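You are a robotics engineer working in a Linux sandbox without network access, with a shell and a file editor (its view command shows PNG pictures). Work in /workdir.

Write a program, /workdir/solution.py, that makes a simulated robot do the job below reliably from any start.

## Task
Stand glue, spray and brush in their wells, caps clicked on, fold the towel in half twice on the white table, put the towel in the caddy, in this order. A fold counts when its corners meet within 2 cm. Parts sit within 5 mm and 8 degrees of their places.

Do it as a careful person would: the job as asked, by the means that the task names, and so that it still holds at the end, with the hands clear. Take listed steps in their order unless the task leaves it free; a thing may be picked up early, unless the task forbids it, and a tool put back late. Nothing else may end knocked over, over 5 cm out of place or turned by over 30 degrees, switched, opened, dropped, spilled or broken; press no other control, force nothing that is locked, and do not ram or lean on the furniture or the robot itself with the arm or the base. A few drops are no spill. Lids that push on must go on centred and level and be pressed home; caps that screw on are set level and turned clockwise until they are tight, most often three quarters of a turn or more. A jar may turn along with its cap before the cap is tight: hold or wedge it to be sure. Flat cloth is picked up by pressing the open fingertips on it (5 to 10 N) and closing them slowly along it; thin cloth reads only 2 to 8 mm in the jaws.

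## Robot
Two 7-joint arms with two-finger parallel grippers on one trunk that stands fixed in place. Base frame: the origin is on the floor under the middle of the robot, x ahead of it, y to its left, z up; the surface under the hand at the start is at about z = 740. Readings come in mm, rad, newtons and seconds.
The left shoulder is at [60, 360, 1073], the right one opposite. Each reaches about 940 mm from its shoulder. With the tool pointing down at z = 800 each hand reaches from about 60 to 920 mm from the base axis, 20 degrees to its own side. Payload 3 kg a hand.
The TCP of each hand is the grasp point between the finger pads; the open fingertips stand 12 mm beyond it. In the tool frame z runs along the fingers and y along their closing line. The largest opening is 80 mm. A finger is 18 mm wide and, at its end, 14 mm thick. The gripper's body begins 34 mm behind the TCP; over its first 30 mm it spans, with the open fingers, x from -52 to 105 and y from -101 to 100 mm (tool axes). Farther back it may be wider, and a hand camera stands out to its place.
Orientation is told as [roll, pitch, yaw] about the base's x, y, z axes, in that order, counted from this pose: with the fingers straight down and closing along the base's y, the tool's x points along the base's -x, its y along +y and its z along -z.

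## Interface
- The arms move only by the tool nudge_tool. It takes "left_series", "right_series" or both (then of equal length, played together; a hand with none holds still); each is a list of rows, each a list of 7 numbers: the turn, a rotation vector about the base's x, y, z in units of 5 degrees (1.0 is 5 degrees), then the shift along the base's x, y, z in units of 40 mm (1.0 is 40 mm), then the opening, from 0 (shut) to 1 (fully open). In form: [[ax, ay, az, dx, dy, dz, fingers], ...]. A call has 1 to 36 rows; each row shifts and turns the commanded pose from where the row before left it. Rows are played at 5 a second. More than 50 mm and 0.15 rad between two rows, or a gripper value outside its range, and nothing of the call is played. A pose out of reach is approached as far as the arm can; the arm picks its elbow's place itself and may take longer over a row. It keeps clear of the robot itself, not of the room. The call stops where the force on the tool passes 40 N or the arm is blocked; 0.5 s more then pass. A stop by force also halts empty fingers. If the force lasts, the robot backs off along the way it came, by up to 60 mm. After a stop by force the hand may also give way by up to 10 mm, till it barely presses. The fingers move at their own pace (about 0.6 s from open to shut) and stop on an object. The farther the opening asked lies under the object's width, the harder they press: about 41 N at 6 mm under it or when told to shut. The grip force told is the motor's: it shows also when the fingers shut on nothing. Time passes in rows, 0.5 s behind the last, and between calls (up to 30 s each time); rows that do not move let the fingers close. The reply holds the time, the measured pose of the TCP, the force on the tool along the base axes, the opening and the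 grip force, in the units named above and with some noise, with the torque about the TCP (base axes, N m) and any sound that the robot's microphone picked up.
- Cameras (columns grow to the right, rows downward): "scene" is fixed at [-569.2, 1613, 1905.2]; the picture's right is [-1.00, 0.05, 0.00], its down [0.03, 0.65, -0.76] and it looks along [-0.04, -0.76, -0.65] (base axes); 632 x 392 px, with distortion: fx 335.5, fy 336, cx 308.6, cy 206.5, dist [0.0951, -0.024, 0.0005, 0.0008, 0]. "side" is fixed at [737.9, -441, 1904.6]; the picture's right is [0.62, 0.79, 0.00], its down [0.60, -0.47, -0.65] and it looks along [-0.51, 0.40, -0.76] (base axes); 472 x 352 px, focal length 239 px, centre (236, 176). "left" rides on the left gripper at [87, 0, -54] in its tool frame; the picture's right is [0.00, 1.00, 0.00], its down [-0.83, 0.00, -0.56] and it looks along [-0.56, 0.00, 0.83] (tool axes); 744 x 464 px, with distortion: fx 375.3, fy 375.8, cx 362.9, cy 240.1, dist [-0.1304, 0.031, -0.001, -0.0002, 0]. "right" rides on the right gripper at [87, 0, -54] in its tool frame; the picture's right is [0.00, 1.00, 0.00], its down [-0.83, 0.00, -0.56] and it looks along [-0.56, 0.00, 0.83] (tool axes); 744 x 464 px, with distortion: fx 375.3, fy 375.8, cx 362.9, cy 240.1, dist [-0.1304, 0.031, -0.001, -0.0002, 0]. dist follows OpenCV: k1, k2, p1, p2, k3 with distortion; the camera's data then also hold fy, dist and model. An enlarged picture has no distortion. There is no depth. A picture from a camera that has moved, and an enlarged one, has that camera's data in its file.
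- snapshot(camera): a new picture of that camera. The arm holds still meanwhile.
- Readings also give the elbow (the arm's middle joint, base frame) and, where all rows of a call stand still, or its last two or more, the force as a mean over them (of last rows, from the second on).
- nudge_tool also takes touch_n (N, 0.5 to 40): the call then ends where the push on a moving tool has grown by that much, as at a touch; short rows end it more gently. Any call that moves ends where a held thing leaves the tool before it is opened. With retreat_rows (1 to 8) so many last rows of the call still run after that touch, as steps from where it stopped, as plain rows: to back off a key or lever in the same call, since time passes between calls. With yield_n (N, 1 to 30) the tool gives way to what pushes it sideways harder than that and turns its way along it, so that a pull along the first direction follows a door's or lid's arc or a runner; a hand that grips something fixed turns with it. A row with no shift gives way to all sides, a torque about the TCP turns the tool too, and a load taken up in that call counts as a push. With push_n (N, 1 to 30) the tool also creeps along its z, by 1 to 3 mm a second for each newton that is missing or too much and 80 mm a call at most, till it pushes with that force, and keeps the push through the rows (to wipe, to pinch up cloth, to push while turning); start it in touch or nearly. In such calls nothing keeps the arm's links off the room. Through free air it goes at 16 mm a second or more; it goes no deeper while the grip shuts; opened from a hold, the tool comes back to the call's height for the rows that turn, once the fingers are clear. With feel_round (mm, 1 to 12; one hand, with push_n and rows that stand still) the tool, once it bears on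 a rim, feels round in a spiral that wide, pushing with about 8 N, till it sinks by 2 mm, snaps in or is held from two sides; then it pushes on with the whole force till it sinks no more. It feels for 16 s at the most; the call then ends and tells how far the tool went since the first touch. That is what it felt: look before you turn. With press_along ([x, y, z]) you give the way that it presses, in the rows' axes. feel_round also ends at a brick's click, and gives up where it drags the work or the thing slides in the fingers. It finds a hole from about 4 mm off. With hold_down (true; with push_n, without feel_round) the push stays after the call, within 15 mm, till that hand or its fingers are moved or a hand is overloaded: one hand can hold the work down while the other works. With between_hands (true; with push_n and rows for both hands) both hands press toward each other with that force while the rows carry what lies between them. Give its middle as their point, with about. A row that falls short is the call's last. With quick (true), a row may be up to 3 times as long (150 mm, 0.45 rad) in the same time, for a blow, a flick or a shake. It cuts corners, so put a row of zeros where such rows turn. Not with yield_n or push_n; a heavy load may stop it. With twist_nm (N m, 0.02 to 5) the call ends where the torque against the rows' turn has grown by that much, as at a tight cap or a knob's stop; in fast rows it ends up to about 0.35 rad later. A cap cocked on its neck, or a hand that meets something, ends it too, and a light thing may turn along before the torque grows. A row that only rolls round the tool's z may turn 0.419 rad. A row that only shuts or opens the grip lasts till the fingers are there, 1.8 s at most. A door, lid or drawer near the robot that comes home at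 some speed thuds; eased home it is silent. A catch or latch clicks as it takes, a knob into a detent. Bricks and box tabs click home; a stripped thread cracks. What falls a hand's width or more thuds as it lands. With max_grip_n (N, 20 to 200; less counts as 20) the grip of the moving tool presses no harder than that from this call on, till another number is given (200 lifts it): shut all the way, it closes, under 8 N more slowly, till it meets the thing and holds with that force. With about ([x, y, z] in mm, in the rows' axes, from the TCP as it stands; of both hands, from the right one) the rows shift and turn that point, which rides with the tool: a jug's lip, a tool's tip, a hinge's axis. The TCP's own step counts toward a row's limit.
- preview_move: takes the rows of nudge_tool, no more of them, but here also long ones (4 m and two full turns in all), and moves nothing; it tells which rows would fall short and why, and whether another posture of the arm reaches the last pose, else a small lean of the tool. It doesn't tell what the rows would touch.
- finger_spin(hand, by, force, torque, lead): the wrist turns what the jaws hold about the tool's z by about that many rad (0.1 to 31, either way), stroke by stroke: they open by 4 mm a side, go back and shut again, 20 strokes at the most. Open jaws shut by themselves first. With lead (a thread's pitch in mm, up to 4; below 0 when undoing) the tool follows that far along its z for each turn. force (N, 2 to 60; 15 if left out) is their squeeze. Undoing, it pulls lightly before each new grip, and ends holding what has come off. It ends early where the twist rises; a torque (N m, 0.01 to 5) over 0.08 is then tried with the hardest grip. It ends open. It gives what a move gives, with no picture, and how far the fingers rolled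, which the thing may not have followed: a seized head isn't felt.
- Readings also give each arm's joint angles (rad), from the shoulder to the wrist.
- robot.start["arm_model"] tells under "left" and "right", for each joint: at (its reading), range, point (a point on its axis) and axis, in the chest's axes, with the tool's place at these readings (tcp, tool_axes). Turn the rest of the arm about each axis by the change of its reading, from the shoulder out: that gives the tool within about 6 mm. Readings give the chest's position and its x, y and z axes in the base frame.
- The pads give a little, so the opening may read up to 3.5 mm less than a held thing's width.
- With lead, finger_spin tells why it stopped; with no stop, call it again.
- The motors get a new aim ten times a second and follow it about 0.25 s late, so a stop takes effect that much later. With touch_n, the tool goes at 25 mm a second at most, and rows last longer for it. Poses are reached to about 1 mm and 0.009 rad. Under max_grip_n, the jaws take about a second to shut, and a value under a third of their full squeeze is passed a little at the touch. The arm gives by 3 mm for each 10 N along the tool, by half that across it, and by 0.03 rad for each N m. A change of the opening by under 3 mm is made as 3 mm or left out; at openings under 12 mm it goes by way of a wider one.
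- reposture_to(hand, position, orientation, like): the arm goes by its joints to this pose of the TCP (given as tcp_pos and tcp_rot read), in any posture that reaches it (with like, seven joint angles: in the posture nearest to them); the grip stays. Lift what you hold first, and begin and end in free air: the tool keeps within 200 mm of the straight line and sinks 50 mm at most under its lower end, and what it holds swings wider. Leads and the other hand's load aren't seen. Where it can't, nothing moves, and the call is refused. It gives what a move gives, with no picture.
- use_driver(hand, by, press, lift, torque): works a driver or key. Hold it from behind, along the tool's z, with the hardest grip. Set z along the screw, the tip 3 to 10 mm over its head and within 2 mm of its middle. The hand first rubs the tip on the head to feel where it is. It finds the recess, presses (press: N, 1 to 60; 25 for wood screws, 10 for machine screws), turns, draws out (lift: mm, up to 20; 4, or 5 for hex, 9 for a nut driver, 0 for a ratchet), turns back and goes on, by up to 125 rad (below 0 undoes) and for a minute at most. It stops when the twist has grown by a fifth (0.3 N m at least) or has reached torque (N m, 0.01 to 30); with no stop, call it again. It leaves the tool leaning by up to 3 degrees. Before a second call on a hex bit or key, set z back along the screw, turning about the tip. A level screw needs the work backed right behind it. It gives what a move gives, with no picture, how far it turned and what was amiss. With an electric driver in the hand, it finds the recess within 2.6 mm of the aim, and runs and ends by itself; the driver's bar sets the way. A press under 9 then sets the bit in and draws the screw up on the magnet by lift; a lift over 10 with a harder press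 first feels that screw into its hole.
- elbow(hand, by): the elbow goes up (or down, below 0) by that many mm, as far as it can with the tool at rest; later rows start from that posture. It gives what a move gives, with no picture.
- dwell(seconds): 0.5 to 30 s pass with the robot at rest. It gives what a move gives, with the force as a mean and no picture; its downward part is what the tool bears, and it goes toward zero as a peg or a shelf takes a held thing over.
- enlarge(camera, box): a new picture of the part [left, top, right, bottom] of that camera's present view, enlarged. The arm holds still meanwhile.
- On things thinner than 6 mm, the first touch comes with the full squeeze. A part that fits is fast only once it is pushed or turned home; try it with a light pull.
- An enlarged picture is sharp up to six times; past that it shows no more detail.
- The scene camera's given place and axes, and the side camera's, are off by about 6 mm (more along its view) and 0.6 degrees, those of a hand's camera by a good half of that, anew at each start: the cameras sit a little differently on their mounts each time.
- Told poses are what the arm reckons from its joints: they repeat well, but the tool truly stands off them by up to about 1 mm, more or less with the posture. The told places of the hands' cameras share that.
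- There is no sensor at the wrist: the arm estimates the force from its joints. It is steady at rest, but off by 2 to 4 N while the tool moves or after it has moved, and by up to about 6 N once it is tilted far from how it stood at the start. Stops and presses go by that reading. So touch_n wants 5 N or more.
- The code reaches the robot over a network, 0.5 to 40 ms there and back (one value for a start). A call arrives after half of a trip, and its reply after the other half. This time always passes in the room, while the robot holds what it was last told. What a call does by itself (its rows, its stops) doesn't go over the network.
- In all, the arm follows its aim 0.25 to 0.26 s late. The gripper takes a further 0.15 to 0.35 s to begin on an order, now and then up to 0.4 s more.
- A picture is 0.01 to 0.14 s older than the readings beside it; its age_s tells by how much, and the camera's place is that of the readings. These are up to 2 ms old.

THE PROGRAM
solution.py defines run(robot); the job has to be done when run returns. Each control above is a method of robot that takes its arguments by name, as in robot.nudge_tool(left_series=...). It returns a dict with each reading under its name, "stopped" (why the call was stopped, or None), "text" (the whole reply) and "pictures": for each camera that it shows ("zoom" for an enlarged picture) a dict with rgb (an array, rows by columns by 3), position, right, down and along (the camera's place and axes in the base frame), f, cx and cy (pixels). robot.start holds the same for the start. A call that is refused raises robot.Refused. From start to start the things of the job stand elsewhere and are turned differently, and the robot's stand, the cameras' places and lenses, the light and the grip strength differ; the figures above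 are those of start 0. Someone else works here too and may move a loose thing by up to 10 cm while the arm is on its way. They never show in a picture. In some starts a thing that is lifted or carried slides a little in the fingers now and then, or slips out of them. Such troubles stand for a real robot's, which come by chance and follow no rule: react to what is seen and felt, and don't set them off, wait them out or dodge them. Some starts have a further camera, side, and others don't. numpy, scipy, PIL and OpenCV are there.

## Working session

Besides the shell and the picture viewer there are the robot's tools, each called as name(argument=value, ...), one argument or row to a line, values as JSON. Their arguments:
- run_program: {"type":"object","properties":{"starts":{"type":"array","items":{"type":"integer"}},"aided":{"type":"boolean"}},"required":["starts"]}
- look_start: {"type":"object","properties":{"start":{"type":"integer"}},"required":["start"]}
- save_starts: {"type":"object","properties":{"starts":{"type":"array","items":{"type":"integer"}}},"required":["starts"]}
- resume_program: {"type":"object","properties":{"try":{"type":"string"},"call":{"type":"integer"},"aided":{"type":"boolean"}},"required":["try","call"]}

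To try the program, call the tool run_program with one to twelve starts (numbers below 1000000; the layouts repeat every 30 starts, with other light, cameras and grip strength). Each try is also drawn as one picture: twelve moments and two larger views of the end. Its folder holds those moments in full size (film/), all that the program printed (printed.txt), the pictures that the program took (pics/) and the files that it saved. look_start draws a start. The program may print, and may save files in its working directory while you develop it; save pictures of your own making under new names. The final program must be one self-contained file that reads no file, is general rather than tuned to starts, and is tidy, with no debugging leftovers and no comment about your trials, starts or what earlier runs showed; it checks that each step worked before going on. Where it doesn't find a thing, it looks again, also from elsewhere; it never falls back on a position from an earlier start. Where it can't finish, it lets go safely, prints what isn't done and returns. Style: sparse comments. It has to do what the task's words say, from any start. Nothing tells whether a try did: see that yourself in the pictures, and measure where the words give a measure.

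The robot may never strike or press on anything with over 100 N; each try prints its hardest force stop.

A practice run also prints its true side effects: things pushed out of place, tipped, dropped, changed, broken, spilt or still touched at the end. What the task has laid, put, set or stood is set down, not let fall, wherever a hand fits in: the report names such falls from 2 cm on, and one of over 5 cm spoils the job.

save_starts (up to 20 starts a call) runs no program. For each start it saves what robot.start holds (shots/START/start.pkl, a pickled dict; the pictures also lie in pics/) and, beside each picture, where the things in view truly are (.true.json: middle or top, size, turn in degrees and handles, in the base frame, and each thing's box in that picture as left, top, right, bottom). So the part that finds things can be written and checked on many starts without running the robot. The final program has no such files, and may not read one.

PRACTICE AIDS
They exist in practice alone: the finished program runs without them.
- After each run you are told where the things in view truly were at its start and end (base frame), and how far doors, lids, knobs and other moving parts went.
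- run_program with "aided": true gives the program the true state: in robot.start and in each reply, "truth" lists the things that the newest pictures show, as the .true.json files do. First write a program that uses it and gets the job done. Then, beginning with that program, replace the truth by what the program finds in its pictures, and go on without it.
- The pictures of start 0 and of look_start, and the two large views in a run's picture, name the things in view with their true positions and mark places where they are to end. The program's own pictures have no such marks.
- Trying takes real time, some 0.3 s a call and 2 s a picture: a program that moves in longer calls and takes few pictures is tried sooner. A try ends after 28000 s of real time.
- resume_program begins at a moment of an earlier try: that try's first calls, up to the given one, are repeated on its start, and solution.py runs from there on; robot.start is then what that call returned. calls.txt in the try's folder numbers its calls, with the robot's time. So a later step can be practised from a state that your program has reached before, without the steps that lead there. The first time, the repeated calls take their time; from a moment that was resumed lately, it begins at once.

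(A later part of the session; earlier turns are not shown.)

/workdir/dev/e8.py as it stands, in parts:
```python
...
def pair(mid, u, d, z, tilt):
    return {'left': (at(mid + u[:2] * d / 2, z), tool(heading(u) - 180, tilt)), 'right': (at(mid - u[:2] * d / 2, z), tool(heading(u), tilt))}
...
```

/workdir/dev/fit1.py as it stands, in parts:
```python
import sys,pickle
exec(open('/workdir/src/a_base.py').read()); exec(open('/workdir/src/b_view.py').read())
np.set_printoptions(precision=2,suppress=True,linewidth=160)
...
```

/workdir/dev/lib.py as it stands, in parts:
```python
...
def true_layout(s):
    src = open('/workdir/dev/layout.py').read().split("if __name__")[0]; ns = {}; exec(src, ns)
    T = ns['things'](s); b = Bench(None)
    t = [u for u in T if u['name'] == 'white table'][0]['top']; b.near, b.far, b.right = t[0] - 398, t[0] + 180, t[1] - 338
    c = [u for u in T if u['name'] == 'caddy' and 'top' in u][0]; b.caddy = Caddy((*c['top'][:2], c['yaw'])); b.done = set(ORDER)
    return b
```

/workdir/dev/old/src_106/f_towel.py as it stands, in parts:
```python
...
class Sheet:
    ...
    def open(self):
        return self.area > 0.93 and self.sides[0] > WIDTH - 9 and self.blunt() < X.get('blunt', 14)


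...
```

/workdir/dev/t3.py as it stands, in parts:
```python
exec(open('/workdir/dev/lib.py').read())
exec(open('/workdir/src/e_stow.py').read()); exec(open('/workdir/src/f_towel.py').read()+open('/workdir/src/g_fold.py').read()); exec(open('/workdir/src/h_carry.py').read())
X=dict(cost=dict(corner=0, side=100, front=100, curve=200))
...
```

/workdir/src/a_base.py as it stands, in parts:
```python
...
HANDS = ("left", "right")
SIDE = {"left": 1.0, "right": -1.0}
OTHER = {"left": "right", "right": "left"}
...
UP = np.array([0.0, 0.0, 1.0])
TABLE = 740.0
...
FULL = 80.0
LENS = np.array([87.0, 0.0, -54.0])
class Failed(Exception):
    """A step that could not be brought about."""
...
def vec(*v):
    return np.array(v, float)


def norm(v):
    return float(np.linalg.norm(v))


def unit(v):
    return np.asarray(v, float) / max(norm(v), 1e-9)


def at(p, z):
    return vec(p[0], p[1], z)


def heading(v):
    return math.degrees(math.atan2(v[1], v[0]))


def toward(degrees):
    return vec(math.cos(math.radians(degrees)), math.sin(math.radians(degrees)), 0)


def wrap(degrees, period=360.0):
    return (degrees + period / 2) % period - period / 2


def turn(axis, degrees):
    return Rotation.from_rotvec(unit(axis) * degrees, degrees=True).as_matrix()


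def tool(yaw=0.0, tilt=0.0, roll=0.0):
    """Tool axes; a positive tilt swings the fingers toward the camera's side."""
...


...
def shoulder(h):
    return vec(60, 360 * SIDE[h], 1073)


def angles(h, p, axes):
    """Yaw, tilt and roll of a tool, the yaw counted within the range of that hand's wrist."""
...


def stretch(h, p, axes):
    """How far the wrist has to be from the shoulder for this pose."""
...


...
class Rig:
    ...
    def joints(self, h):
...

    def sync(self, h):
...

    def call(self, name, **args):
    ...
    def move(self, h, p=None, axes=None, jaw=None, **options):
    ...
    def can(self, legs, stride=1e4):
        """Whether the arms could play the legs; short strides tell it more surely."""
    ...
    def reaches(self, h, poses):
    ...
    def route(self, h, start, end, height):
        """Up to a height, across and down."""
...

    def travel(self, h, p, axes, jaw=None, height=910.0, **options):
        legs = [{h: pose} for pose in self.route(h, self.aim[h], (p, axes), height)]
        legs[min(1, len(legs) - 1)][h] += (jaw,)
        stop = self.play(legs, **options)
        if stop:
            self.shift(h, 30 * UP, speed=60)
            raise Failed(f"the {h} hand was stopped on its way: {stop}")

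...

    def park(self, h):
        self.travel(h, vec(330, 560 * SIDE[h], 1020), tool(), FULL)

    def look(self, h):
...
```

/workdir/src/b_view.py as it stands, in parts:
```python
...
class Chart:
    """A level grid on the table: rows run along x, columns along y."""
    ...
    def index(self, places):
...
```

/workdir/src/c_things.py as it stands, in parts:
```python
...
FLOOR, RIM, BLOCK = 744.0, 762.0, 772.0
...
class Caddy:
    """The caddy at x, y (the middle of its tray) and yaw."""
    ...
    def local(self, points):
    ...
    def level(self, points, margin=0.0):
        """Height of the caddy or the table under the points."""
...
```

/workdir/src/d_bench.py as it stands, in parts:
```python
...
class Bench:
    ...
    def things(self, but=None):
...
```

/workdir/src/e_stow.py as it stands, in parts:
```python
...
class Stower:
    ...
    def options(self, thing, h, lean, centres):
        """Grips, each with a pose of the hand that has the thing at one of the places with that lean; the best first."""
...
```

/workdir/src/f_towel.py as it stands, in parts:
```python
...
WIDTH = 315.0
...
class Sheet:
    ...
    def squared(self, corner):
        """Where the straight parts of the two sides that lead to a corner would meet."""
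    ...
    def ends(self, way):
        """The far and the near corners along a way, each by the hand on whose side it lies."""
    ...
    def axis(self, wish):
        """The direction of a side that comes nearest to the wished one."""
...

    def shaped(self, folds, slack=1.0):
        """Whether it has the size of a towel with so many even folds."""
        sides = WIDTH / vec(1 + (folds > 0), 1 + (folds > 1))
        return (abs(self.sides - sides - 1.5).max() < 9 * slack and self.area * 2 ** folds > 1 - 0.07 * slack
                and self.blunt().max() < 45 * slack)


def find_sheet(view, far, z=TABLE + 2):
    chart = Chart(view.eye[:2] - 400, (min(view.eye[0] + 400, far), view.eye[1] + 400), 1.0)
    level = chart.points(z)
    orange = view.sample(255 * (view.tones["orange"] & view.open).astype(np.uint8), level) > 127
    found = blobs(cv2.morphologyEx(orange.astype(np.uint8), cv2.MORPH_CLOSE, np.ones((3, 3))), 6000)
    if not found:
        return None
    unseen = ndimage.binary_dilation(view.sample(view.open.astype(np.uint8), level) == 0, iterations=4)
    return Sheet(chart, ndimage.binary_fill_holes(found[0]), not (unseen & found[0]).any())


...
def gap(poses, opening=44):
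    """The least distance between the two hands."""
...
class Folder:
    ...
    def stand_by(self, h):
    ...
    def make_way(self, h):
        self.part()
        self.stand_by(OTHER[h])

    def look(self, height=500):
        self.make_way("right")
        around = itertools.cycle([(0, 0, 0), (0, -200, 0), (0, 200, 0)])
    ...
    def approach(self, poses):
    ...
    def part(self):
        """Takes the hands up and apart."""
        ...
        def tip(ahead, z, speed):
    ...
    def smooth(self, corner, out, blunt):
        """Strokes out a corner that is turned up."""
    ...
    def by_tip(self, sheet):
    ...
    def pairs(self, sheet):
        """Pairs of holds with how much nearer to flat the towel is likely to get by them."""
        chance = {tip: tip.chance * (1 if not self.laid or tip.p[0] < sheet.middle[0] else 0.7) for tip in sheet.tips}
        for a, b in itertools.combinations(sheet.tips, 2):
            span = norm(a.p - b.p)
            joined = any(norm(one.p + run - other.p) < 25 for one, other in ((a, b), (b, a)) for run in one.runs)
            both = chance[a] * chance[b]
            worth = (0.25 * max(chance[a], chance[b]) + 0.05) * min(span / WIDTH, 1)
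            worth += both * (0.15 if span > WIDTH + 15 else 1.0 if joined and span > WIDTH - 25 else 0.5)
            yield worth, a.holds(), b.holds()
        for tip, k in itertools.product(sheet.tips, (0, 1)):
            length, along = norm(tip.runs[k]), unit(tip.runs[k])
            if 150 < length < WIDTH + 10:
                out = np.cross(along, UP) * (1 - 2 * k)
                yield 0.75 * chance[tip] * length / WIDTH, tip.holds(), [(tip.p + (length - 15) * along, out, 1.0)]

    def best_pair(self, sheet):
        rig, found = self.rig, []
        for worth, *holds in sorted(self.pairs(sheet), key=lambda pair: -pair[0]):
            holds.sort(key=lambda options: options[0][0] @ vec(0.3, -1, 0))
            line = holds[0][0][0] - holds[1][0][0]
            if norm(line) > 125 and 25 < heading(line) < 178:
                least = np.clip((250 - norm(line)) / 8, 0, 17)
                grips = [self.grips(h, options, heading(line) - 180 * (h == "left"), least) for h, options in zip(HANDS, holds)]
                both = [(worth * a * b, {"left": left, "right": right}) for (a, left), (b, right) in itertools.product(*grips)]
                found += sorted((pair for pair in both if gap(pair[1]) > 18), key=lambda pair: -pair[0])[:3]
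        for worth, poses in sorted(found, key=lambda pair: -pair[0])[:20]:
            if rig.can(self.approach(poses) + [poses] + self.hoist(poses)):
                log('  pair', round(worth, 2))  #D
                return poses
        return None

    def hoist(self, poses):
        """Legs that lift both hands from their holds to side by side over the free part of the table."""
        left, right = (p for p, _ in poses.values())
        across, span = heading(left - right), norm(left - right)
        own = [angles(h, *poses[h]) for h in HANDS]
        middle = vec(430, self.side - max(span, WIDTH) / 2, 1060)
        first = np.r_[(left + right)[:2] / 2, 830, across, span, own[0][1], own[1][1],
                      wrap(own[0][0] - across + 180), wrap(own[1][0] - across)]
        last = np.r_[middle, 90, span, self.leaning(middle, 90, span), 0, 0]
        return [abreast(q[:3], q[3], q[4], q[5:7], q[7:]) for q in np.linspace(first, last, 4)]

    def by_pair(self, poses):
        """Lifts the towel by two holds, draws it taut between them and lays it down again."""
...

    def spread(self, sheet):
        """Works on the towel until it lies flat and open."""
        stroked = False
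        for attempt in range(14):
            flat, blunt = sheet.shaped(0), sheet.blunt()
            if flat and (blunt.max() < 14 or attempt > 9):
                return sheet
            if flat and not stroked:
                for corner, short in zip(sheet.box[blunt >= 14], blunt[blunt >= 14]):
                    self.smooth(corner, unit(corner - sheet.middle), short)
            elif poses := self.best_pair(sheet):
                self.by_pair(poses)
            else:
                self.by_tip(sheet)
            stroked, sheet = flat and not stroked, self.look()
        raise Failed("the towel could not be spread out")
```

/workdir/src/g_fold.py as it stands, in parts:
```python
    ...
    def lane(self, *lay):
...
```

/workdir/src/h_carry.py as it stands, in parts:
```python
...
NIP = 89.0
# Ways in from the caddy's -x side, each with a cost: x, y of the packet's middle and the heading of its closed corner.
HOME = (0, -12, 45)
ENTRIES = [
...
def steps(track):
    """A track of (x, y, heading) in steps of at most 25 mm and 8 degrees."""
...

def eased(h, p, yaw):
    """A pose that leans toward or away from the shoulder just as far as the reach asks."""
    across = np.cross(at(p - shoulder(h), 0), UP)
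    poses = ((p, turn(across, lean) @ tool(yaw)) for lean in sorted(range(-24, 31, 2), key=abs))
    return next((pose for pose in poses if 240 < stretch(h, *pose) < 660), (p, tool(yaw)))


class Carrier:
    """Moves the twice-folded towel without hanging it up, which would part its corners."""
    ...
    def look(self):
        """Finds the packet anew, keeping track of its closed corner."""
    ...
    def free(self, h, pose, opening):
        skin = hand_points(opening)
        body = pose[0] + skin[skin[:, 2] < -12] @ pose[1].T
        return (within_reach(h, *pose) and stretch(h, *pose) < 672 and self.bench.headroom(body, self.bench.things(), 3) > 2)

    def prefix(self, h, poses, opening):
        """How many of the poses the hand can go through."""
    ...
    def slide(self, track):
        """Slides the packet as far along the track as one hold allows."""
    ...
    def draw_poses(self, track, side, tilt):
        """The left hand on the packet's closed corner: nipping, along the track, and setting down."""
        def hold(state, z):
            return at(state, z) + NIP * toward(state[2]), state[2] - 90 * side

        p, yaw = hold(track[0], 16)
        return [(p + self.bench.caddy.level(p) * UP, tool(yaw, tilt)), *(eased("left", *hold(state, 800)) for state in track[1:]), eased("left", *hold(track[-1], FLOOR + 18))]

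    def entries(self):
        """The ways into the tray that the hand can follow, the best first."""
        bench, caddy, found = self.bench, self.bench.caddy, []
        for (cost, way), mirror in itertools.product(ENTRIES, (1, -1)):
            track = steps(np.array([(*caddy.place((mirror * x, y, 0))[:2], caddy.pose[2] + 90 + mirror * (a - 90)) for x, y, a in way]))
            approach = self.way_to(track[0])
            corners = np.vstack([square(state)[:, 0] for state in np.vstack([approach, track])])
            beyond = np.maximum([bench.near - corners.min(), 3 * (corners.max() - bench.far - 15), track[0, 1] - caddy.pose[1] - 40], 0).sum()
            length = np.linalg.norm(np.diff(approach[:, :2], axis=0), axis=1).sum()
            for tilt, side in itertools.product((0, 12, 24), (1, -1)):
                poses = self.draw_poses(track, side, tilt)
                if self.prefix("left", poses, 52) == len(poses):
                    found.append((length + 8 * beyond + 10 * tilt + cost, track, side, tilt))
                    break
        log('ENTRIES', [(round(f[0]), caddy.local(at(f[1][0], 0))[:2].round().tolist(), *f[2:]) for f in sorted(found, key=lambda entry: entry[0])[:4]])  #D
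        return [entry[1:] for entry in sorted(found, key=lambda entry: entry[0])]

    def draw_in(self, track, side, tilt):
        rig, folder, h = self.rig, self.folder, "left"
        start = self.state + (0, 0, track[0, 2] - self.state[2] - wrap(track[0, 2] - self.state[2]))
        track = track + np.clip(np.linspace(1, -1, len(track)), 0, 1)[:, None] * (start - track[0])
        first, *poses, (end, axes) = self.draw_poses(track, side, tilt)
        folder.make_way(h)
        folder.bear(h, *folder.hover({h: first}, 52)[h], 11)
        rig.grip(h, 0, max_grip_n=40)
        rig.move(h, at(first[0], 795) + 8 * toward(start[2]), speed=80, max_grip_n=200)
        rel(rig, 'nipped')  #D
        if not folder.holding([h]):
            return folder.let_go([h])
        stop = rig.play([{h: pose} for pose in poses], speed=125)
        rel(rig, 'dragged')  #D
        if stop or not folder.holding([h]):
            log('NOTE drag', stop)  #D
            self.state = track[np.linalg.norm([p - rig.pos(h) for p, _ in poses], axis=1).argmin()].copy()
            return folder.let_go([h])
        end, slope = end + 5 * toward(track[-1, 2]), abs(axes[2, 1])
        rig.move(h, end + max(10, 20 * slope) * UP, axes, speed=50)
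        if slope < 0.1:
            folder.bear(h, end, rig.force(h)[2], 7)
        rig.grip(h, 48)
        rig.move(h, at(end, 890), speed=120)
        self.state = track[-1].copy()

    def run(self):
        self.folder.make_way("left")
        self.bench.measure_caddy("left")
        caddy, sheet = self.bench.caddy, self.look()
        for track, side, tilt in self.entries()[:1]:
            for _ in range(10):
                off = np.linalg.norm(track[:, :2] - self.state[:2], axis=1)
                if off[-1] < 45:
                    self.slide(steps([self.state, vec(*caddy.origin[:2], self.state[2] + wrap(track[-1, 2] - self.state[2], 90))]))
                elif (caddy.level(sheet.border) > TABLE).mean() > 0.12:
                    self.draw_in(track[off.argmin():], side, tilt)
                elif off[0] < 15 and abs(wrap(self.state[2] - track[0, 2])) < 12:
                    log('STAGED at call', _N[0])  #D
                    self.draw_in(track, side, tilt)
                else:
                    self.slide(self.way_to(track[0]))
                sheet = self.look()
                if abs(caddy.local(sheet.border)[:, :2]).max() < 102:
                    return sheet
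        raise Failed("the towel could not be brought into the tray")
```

View /workdir/view/a.png

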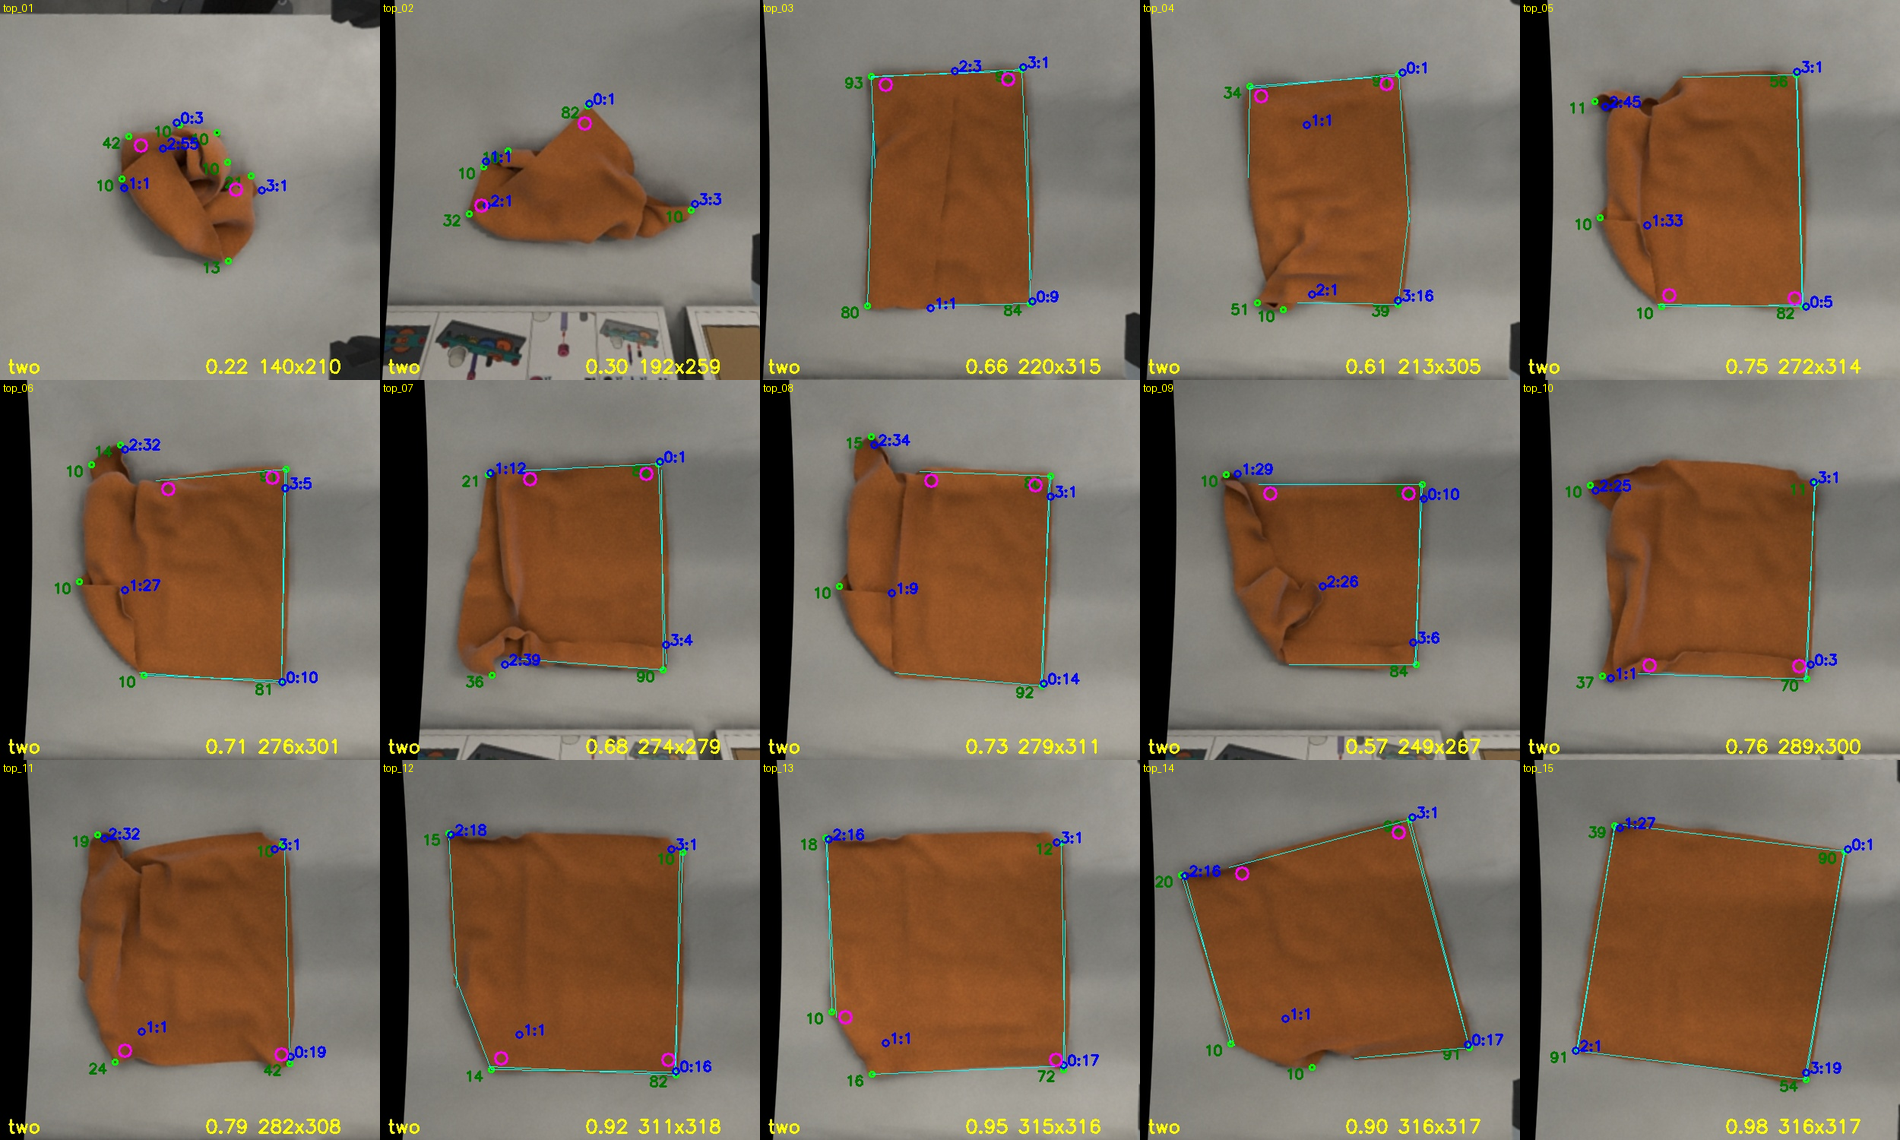

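View /workdir/view/b.png

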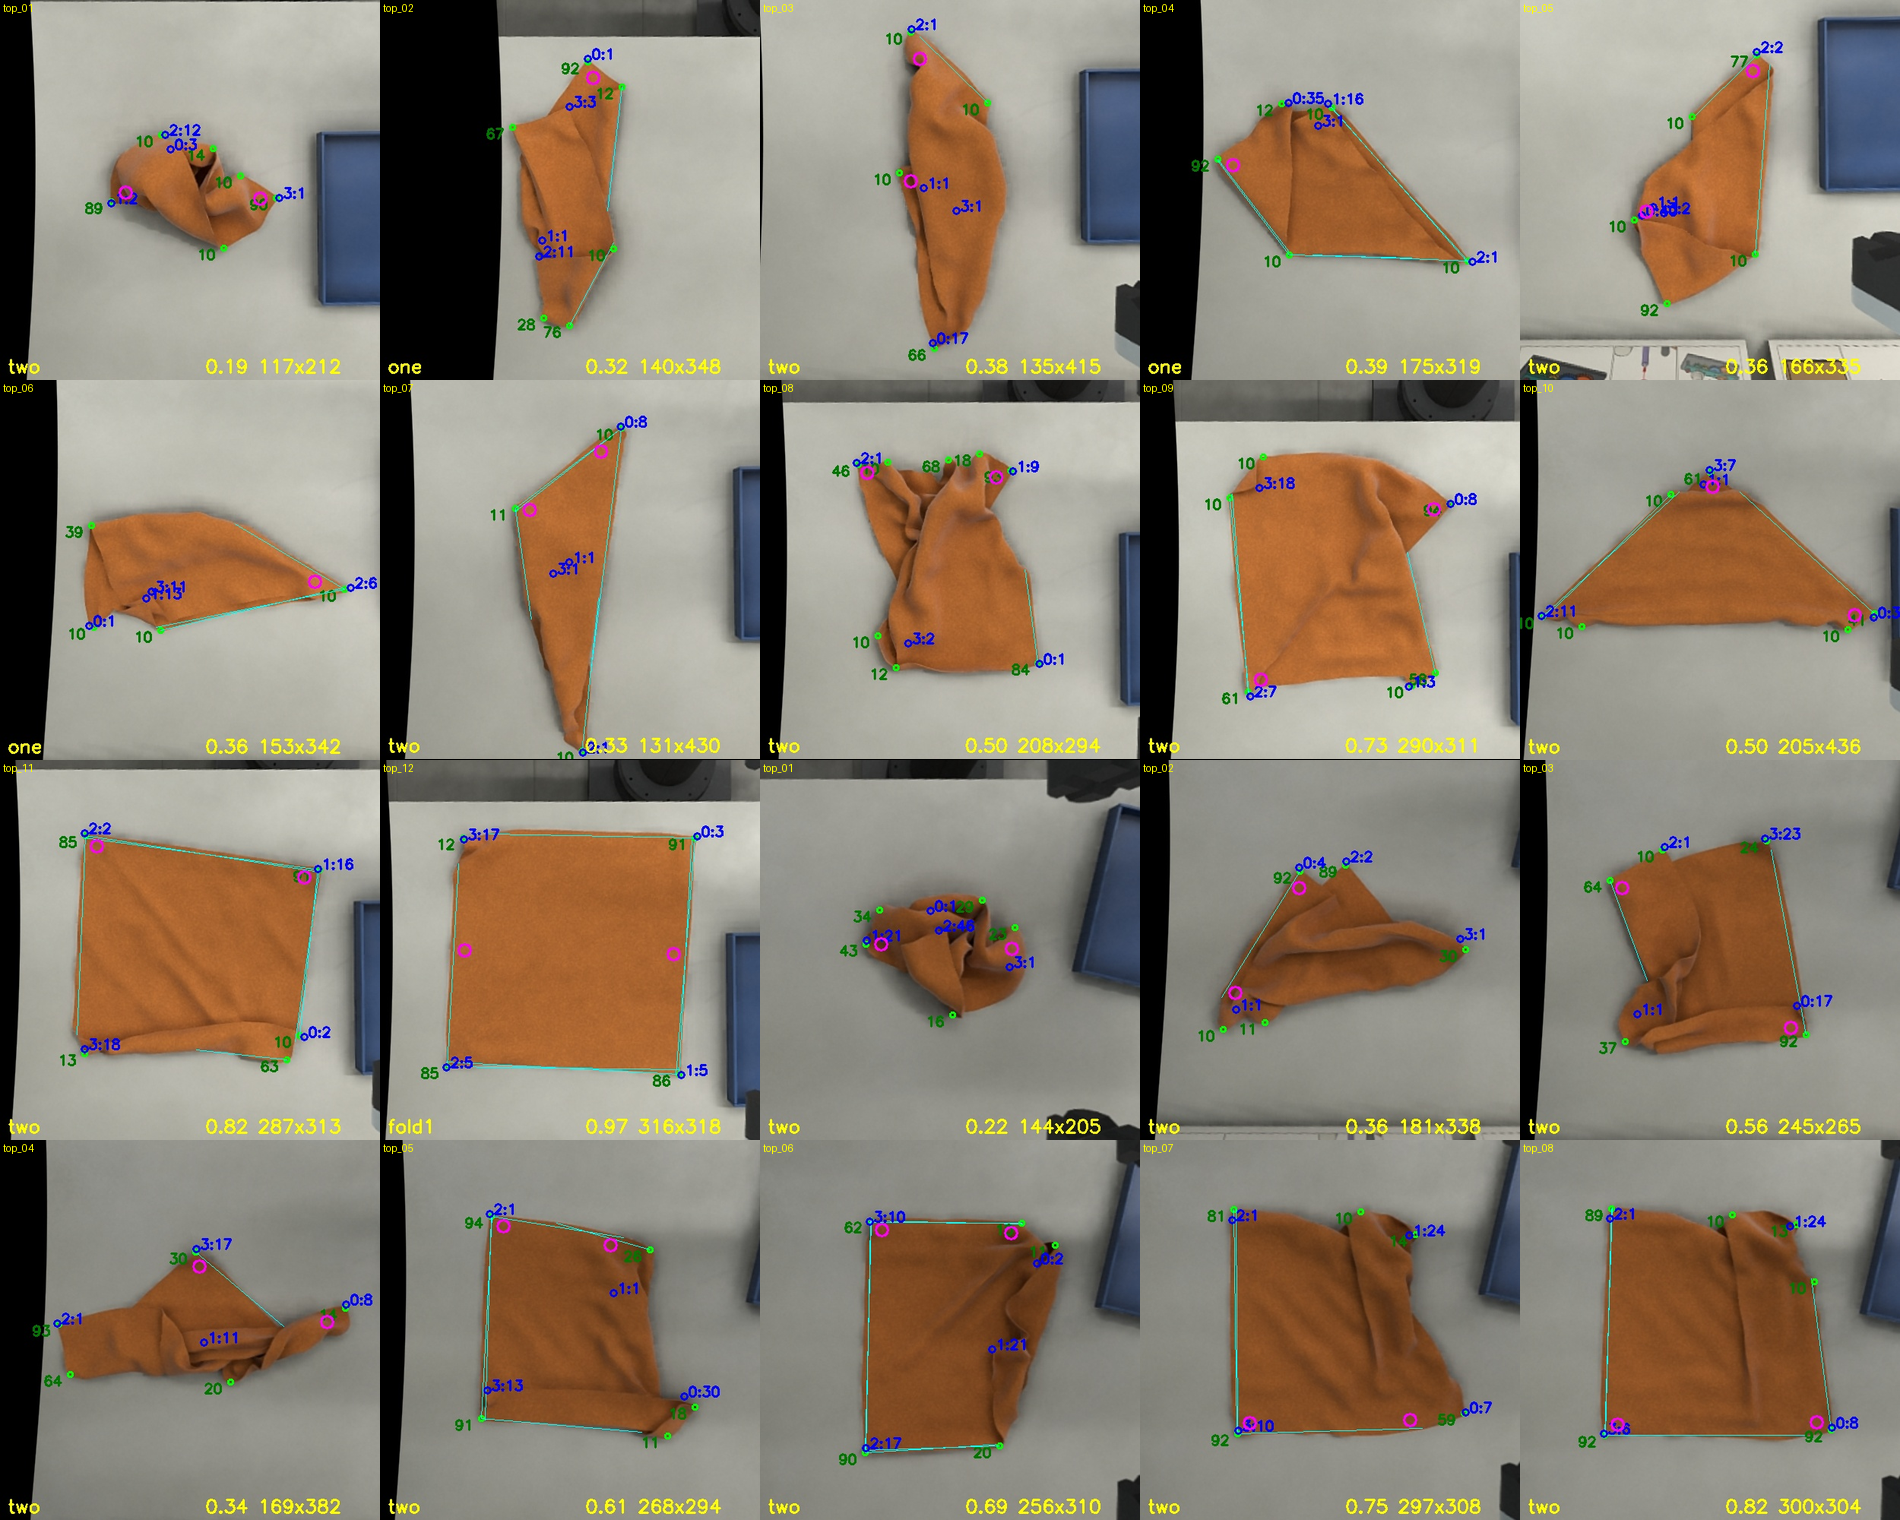

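```bash
cd /workdir && cp -r src dev/old/src_111 && python3 - <<'E'
import re
def sub(f,a,b,n=1):
    s=open(f).read(); assert s.count(a)>=1,(f,a); open(f,'w').write(s.replace(a,b) if n==0 else s.replace(a,b,n))
A='src/a_base.py'; F='src/f_towel.py'; G='src/g_fold.py'; H='src/h_carry.py'
sub(A,'''    def travel(self, h, p, axes, jaw=None, height=910.0, **options):
''','''    def straighten(self, h):
        """Brings an empty arm's elbow back on top once the shoulder has wandered round."""
        if abs(self.joints(h)[2]) > 1.1:
            self.move(h, at(self.aim[h][0], max(self.aim[h][0][2], 960)))
            p, axes = self.aim[h]
            swing, yaw = np.radians([-heading(p - shoulder(h)), angles(h, p, axes)[0]]) * SIDE[h]
            try:
                self.call("reposture_to", hand=h, position=self.read[h + "_tcp_pos"], orientation=self.read[h + "_tcp_rot"],
                          like=[float(swing), 0.3, 0, 2.2, 0, 0.9, float(swing + yaw)])
            except self.robot.Refused as refusal:
                log('NOTE reposture refused', refusal)  #D
                self.call("elbow", hand=h, by=150)
            log('NOTE straightened', h, self.joints(h).round(1))  #D
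            self.sync(h)

    def travel(self, h, p, axes, jaw=None, height=910.0, **options):
''')
sub(A,'''    def park(self, h):
''','''    def park(self, h):
        self.straighten(h)
''')
sub(F,'''        self.part()
        self.stand_by(OTHER[h])
''','''        self.part()
        self.rig.straighten(OTHER[h])
        self.stand_by(OTHER[h])
        self.rig.straighten(h)
''')
sub(F,'''        chance = {tip: tip.chance * (1 if not self.laid or tip.p[0] < sheet.middle[0] else 0.7) for tip in sheet.tips}
''','''        square = abs(sheet.sides - WIDTH).max() < 15 and sheet.area > 0.8
        chance = {tip: max(tip.chance, square * (0.9 - np.linalg.norm(sheet.box - tip.p, axis=1).min() / 80))
                  * (1 if not self.laid or tip.p[0] < sheet.middle[0] else 0.7) for tip in sheet.tips}
''')
sub(F,'''            worth += both * (0.15 if span > WIDTH + 15 else 1.0 if joined and span > WIDTH - 25 else 0.5)
''','''            if abs(span - WIDTH + 5) < 20 and (joined or square):
                worth += max(both, 0.4 * max(chance[a], chance[b]))
            else:
                worth += both * (0.15 if span > WIDTH + 15 else 0.5)
''')
sub(F,'''        for worth, *holds in sorted(self.pairs(sheet), key=lambda pair: -pair[0]):
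            holds.sort(key=lambda options: options[0][0] @ vec(0.3, -1, 0))
            line = holds[0][0][0] - holds[1][0][0]
            if norm(line) > 125 and 25 < heading(line) < 178:
                least = np.clip((250 - norm(line)) / 8, 0, 17)
                grips = [self.grips(h, options, heading(line) - 180 * (h == "left"), least) for h, options in zip(HANDS, holds)]
                both = [(worth * a * b, {"left": left, "right": right}) for (a, left), (b, right) in itertools.product(*grips)]
                found += sorted((pair for pair in both if gap(pair[1]) > 18), key=lambda pair: -pair[0])[:3]
        for worth, poses in sorted(found, key=lambda pair: -pair[0])[:20]:
            if rig.can(self.approach(poses) + [poses] + self.hoist(poses)):
''','''        for worth, *pair in self.pairs(sheet):
            for holds in (pair, pair[::-1]):
                line = holds[0][0][0] - holds[1][0][0]
                skew = wrap(heading(line) - 90)
                if norm(line) > 125 and abs(skew) < 108:
                    least = np.clip((250 - norm(line)) / 8, 0, 17)
                    grips = [self.grips(h, options, skew - 90 * SIDE[h], least) for h, options in zip(HANDS, holds)]
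                    both = [(worth * a * b * (1 - (skew / 400) ** 2), {"left": left, "right": right})
                            for (a, left), (b, right) in itertools.product(*grips)]
                    found += sorted((each for each in both if gap(each[1]) > 18), key=lambda each: -each[0])[:3]
        for worth, poses in sorted(found, key=lambda pair: -pair[0])[:24]:
            if rig.can(self.approach(poses) + [poses] + self.hoist(poses), 120):
''')
sub(F,'''        across, span = heading(left - right), norm(left - right)
''','''        across, span = 90 + wrap(heading(left - right) - 90), norm(left - right)
''')
sub(F,'''    def shaped(self, folds, slack=1.0):''','''    def shear(self):
        far, near = self.ends(self.axis(vec(1, 0, 0)))
        return sum(near[h] - far[h] for h in HANDS) @ unit(far["left"] - far["right"] + near["left"] - near["right"]) / 2

    def shaped(self, folds, slack=1.0):''')
s=open(F).read(); i=s.index('    def spread(self, sheet):')
s=s[:i]+'''    def curl(self, sheet):
        """How far the near corners stand off the table: seen from low beyond, they jut out past the near edge."""
        way = sheet.axis(vec(1, 0, 0))
        axes = tool(heading(way) + 180, 0)
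        pose = at(sheet.middle + min(230, 775 - sheet.middle[0]) * way, TABLE + 280) - axes @ LENS, axes
        if self.rig.reaches("right", self.rig.route("right", self.rig.aim["right"], pose, 900)):
            self.rig.travel("right", *pose, FULL, height=900)
            seen = find_sheet(self.rig.look("right"), self.bench.far, reach=520)
            if seen:
                corners = sorted(seen.corners, key=lambda p: p @ way)[:2]
                log('CURL', [round((seen.squared(p) - p) @ way, 1) for p in sorted(corners, key=lambda p: -p[1])], 'shear', round(sheet.shear()), seen.whole)  #D
                return max((seen.squared(p) - p) @ way for p in corners)
        log('NOTE no curl view')  #D
        return 0.0

    def spread(self, sheet):
        """Works on the towel until it lies flat and open, with the corners that will end on top lying down."""
        stroked, flaws = False, 0
        for attempt in range(28):
            flat, blunt = sheet.shaped(0), sheet.blunt()
            cornered = flat and blunt.max() < (15 if attempt < 16 else 22)
            if cornered and self.curl(sheet) < 6 + 1.5 * flaws and abs(sheet.shear()) < 11 + 2 * flaws:
                return sheet
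            flaws += cornered
            stroked = flat and not (cornered or stroked)
            if stroked:
                for corner, short in zip(sheet.box[blunt >= 15], blunt[blunt >= 15]):
                    self.smooth(corner, unit(corner - sheet.middle), short)
            elif poses := self.best_pair(sheet):
                self.by_pair(poses)
            else:
                self.by_tip(sheet)
            sheet = self.look()
        raise Failed("the towel could not be spread out")
'''
open(F,'w').write(s)
sub(F,'''def find_sheet(view, far, z=TABLE + 2):
    chart = Chart(view.eye[:2] - 400, (min(view.eye[0] + 400, far), view.eye[1] + 400), 1.0)''','''def find_sheet(view, far, z=TABLE + 2, reach=400):
    chart = Chart(view.eye[:2] - reach, (min(view.eye[0] + reach, far), view.eye[1] + reach), 1.0)''')
sub(H,'HOME = (0, -12, 45)','HOME = (-8, -14, 45)')
sub(H,'''        end, slope = end + 5 * toward(track[-1, 2]), abs(axes[2, 1])
''','''        slope = abs(axes[2, 1])
''')
sub(H,'''                if off[-1] < 45:
                    self.slide(steps([self.state, vec(*caddy.origin[:2], self.state[2] + wrap(track[-1, 2] - self.state[2], 90))]))
                elif (caddy.level(sheet.border) > TABLE).mean() > 0.12:
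                    self.draw_in(track[off.argmin():], side, tilt)
''','''                if (caddy.level(sheet.border) > TABLE).mean() > 0.12:
                    self.draw_in(track[min(off.argmin(), len(track) - 2):], side, tilt)
''')
sub(H,'.max() < 102:','.max() < 109:')
E
python3 - <<'E'
import sys
sys.argv=['x']
exec(open('/workdir/dev/lib.py').read())
exec(open('/workdir/src/e_stow.py').read()); exec(open('/workdir/src/f_towel.py').read()+open('/workdir/src/g_fold.py').read()); exec(open('/workdir/src/h_carry.py').read())
log=lambda *a:None
rng=np.random.default_rng(0)
for s in range(30):
    out=[]
    for k in range(5):
        b=true_layout(s); b.caddy=Caddy(b.caddy.pose+rng.uniform(-1,1,3)*(10,10,3)); f=Folder(b); f.place=vec(max(b.near+240,550)-70,f.lane(110,(-19,-19)),0)
        c=Carrier(f); e=c.entries(); out.append((len(e),)+(tuple(b.caddy.local(at(e[0][0][0],0))[:2].round().astype(int).tolist()),e[0][2]) if e else 0)
    print(s,out,flush=True)
E
```

```text
0 [(1, (208, -218), 0), (1, (208, -218), 0), (1, (208, -218), 0), (1, (208, -218), 0), (1, (208, -218), 0)]
1 [(3, (208, -218), 0), (3, (208, -218), 0), (3, (208, -218), 0), (3, (208, -218), 0), (3, (208, -218), 0)]
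2 [(3, (215, 45), 0), (3, (215, 45), 0), (3, (215, 45), 0), (3, (215, 45), 0), (3, (215, 45), 0)]
3 [(1, (208, -218), 0), (1, (208, -218), 0), (1, (208, -218), 0), (1, (208, -218), 0), (1, (208, -218), 0)]
4 [(3, (215, 45), 0), (2, (250, -55), 0), (3, (215, 45), 0), (2, (250, -55), 0), (3, (215, 45), 0)]
5 [(3, (215, 45), 0), (3, (215, 45), 0), (2, (215, 45), 0), (2, (215, 45), 0), (3, (215, 45), 0)]
6 [0, (2, (250, -55), 0), (2, (250, -55), 0), (2, (215, 45), 0), (2, (250, -55), 0)]
7 [(2, (215, 45), 12), (2, (215, 45), 24), (2, (215, 45), 24), (2, (215, 45), 12), (2, (215, 45), 24)]
8 [0, 0, 0, 0, 0]
9 [0, 0, 0, 0, 0]
10 [(3, (215, 45), 12), (3, (215, 45), 0), (3, (215, 45), 0), (3, (215, 45), 12), (3, (215, 45), 0)]
11 [(2, (208, -218), 0), (2, (208, -218), 0), (2, (208, -218), 0), (2, (208, -218), 0), (2, (208, -218), 0)]
12 [(3, (215, 45), 0), (3, (215, 45), 0), (3, (215, 45), 0), (3, (215, 45), 0), (3, (215, 45), 0)]
13 [(2, (208, -218), 0), (2, (208, -218), 0), 0, (2, (208, -218), 0), (2, (208, -218), 0)]
14 [0, 0, 0, 0, 0]
15 [(1, (208, -218), 0), (1, (208, -218), 0), (1, (208, -218), 0), (1, (208, -218), 0), (1, (208, -218), 0)]
16 [(2, (208, -218), 0), (2, (208, -218), 0), (2, (208, -218), 0), (2, (208, -218), 0), (2, (208, -218), 0)]
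17 [(3, (215, 45), 0), (3, (215, 45), 0), (3, (215, 45), 0), (3, (215, 45), 0), (3, (215, 45), 0)]
18 [0, 0, 0, 0, 0]
19 [(3, (215, 45), 0), (3, (215, 45), 0), (3, (215, 45), 0), (3, (215, 45), 0), (3, (215, 45), 0)]
20 [0, 0, 0, 0, 0]
21 [(3, (215, 45), 0), (3, (215, 45), 0), (3, (215, 45), 0), (3, (215, 45), 0), (3, (215, 45), 0)]
22 [0, 0, 0, 0, 0]
23 [(2, (215, 45), 24), (2, (215, 45), 24), (2, (215, 45), 24), (2, (215, 45), 24), (3, (215, 45), 12)]
24 [(2, (208, -218), 0), (2, (208, -218), 0), (2, (208, -218), 0), (2, (208, -218), 0), (2, (208, -218), 0)]
25 [(3, (215, 45), 0), (3, (215, 45), 0), (3, (215, 45), 0), (3, (215, 45), 0), (3, (215, 45), 0)]
26 [(3, (250, -55), 0), (3, (250, -55), 0), (3, (250, -55), 0), (3, (250, -55), 0), (3, (250, -55), 0)]
27 [(2, (215, 45), 0), (2, (215, 45), 0), (2, (215, 45), 0), (2, (215, 45), 0), (2, (215, 45), 0)]
28 [(3, (215, 45), 0), (3, (215, 45), 0), (3, (215, 45), 0), (3, (215, 45), 0), (3, (215, 45), 0)]
29 [(3, (215, 45), 0), (3, (215, 45), 0), (3, (215, 45), 0), (3, (215, 45), 0), (3, (215, 45), 0)]
```

```bash
cd /workdir && python3 - <<'E'
def sub(f,a,b,n=1):
    s=open(f).read(); assert s.count(a)>=1,(f,a); open(f,'w').write(s.replace(a,b) if n==0 else s.replace(a,b,n))
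H='src/h_carry.py'
sub(H,'''def eased(h, p, yaw):
    """A pose that leans toward or away from the shoulder just as far as the reach asks."""
    across = np.cross(at(p - shoulder(h), 0), UP)
    poses = ((p, turn(across, lean) @ tool(yaw)) for lean in sorted(range(-24, 31, 2), key=abs))
    return next((pose for pose in poses if 240 < stretch(h, *pose) < 660), (p, tool(yaw)))
''','''def eased(h, p, axes):
    """The pose, leaning toward or away from the shoulder just as far as the reach asks."""
    across = np.cross(at(p - shoulder(h), 0), UP)
    poses = ((p, turn(across, lean) @ axes) for lean in sorted(range(-24, 31, 2), key=abs))
    return next((pose for pose in poses if 240 < stretch(h, *pose) < 660), (p, axes))
''')
sub(H,'''        """The left hand on the packet's closed corner: nipping, along the track, and setting down."""
        def hold(state, z):
            return at(state, z) + NIP * toward(state[2]), state[2] - 90 * side

        p, yaw = hold(track[0], 16)
        return [(p + self.bench.caddy.level(p) * UP, tool(yaw, tilt)), *(eased("left", *hold(state, 800)) for state in track[1:]), eased("left", *hold(track[-1], FLOOR + 18))]
''','''        """The left hand on the packet's closed corner: nipping, along the track, and setting down clear of the wells."""
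        def hold(state, z, tilt):
            return at(state, z) + NIP * toward(state[2]), tool(state[2] - 90 * side, tilt)

        p, axes = hold(track[0], 16, tilt)
        leans = np.clip(np.linalg.norm(track[:, :2] - track[-1, :2], axis=1) / 8 - 16, -12, 0)
        along = [eased("left", *hold(state, 800, lean)) for state, lean in zip(track, leans)]
        return [(p + self.bench.caddy.level(p) * UP, axes), *along[1:], eased("left", *hold(track[-1], FLOOR + 19, leans[-1]))]
''')
sub(H,'''            for tilt, side in itertools.product((0, 12, 24), (1, -1)):
                poses = self.draw_poses(track, side, tilt)
                if self.prefix("left", poses, 52) == len(poses):
                    found.append((length + 8 * beyond + 10 * tilt + cost, track, side, tilt))
                    break
''','''            for tilt in (0, 12, -12, 24):
                poses = self.draw_poses(track, -mirror, tilt)
                if self.prefix("left", poses, 52) == len(poses):
                    found.append((length + 8 * beyond + 10 * abs(tilt) + cost, track, -mirror, tilt))
                    break
''')
sub(H,"self.bench.things(), 3) > 2)","self.bench.things(), 6) > 2)")
E
cat > dev/t11.py <<'E'
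exec(open('/workdir/dev/lib.py').read())
exec(open('/workdir/src/e_stow.py').read()); exec(open('/workdir/src/f_towel.py').read()+open('/workdir/src/g_fold.py').read()); exec(open('/workdir/src/h_carry.py').read())
log=lambda *a:None
rng=np.random.default_rng(0)
for s in range(30):
    out=[]
    for k in range(5):
        b=true_layout(s); b.caddy=Caddy(b.caddy.pose+rng.uniform(-1,1,3)*(10,10,3)); f=Folder(b); f.place=vec(max(b.near+240,550)-70,f.lane(110,(-19,-19)),0)
        c=Carrier(f); e=c.entries(); out.append((len(e),)+(tuple(b.caddy.local(at(e[0][0][0],0))[:2].round().astype(int).tolist()),e[0][2]) if e else 0)
    print(s,out,flush=True)
E
python3 dev/t11.py
```

```text
0 [(3, (45, -250), 0), (3, (45, -250), 0), (3, (45, -250), 0), (2, (45, -250), 0), (3, (45, -250), 0)]
1 [(6, (-250, -55), 0), (6, (-250, -55), 0), (6, (-250, -55), 0), (6, (-250, -55), 0), (6, (-250, -55), 0)]
2 [(7, (215, 45), 0), (7, (215, 45), 0), (7, (215, 45), 0), (7, (215, 45), 0), (7, (215, 45), 0)]
3 [(3, (45, -250), 0), (3, (45, -250), 0), (3, (45, -250), 0), (3, (45, -250), 0), (3, (45, -250), 0)]
4 [(7, (215, 45), 0), (5, (250, -55), 0), (6, (215, 45), 0), (5, (250, -55), 0), (6, (215, 45), 0)]
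5 [(6, (-215, 45), 0), (6, (-250, -55), 0), (5, (-215, 45), 0), (5, (-250, -55), 0), (6, (-250, -55), 0)]
6 [(2, (-250, -55), 0), (4, (-250, -55), 0), (4, (-250, -55), 0), (4, (-250, -55), 0), (4, (-250, -55), 0)]
7 [(6, (-215, 45), 0), (5, (-250, -55), 0), (6, (-250, -55), 0), (6, (-215, 45), 0), (6, (-250, -55), 0)]
8 [(1, (-208, -218), 0), 0, 0, (1, (-208, -218), 0), 0]
9 [(2, (-250, -55), 0), (2, (-250, -55), 0), (2, (-250, -55), 0), (2, (-250, -55), 0), (2, (-250, -55), 0)]
10 [(6, (-215, 45), 0), (7, (-215, 45), 0), (7, (-215, 45), 0), (6, (-215, 45), 0), (7, (-215, 45), 0)]
11 [(3, (208, -218), 0), (3, (208, -218), 0), (3, (208, -218), 0), (3, (208, -218), 0), (3, (45, -250), 0)]
12 [(7, (215, 45), 0), (7, (215, 45), 0), (7, (215, 45), 0), (7, (215, 45), 0), (7, (215, 45), 0)]
13 [(3, (208, -218), 0), (3, (208, -218), 0), (3, (208, -218), 0), (3, (208, -218), 0), 0]
14 [(2, (-250, -55), 0), (2, (-250, -55), 0), (2, (-250, -55), 0), (2, (-250, -55), 0), (2, (-250, -55), 0)]
15 [(3, (-208, -218), 0), (3, (-208, -218), 0), (3, (-208, -218), 0), (3, (45, -250), 0), (3, (-208, -218), 0)]
16 [(3, (208, -218), 0), (3, (208, -218), 0), (3, (208, -218), 0), (3, (208, -218), 0), (3, (208, -218), 0)]
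17 [(4, (-215, 45), 12), (5, (-215, 45), 24), (4, (-215, 45), 12), (5, (-215, 45), 12), (4, (-215, 45), 12)]
18 [(1, (-250, -55), 0), (1, (-250, -55), 0), (1, (-250, -55), 0), (1, (-250, -55), 0), (1, (-250, -55), 0)]
19 [(6, (-215, 45), 0), (6, (-215, 45), 0), (6, (-215, 45), 0), (6, (-215, 45), 0), (6, (-215, 45), 0)]
20 [(4, (-215, 45), 0), (4, (-215, 45), 0), (4, (-215, 45), 0), (4, (-215, 45), 0), (4, (-215, 45), 0)]
21 [(6, (215, 45), 0), (6, (215, 45), 0), (6, (215, 45), 0), (6, (215, 45), 0), (6, (215, 45), 0)]
22 [(2, (-250, -55), 0), (2, (-250, -55), 0), (2, (-250, -55), 0), (2, (-250, -55), 0), (2, (-250, -55), 0)]
23 [(6, (-250, -55), 0), (6, (-250, -55), 0), (6, (-250, -55), 0), (6, (-250, -55), 0), (6, (-250, -55), 0)]
24 [(3, (208, -218), 0), (3, (208, -218), 0), (3, (208, -218), 0), (3, (208, -218), 0), (3, (208, -218), 0)]
25 [(7, (215, 45), 0), (7, (215, 45), 0), (7, (215, 45), 0), (7, (215, 45), 0), (7, (215, 45), 0)]
26 [(7, (250, -55), 0), (7, (250, -55), 0), (7, (250, -55), 0), (7, (250, -55), 0), (7, (250, -55), 0)]
27 [(4, (-215, 45), 12), (4, (-215, 45), 0), (4, (-215, 45), 0), (4, (-215, 45), 0), (4, (-215, 45), 0)]
28 [(5, (-215, 45), 0), (5, (-215, 45), 0), (5, (-215, 45), 0), (5, (-215, 45), 0), (5, (-215, 45), 0)]
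29 [(6, (-215, 45), 0), (6, (-215, 45), 0), (6, (-215, 45), 0), (6, (-215, 45), 0), (6, (-215, 45), 0)]
```

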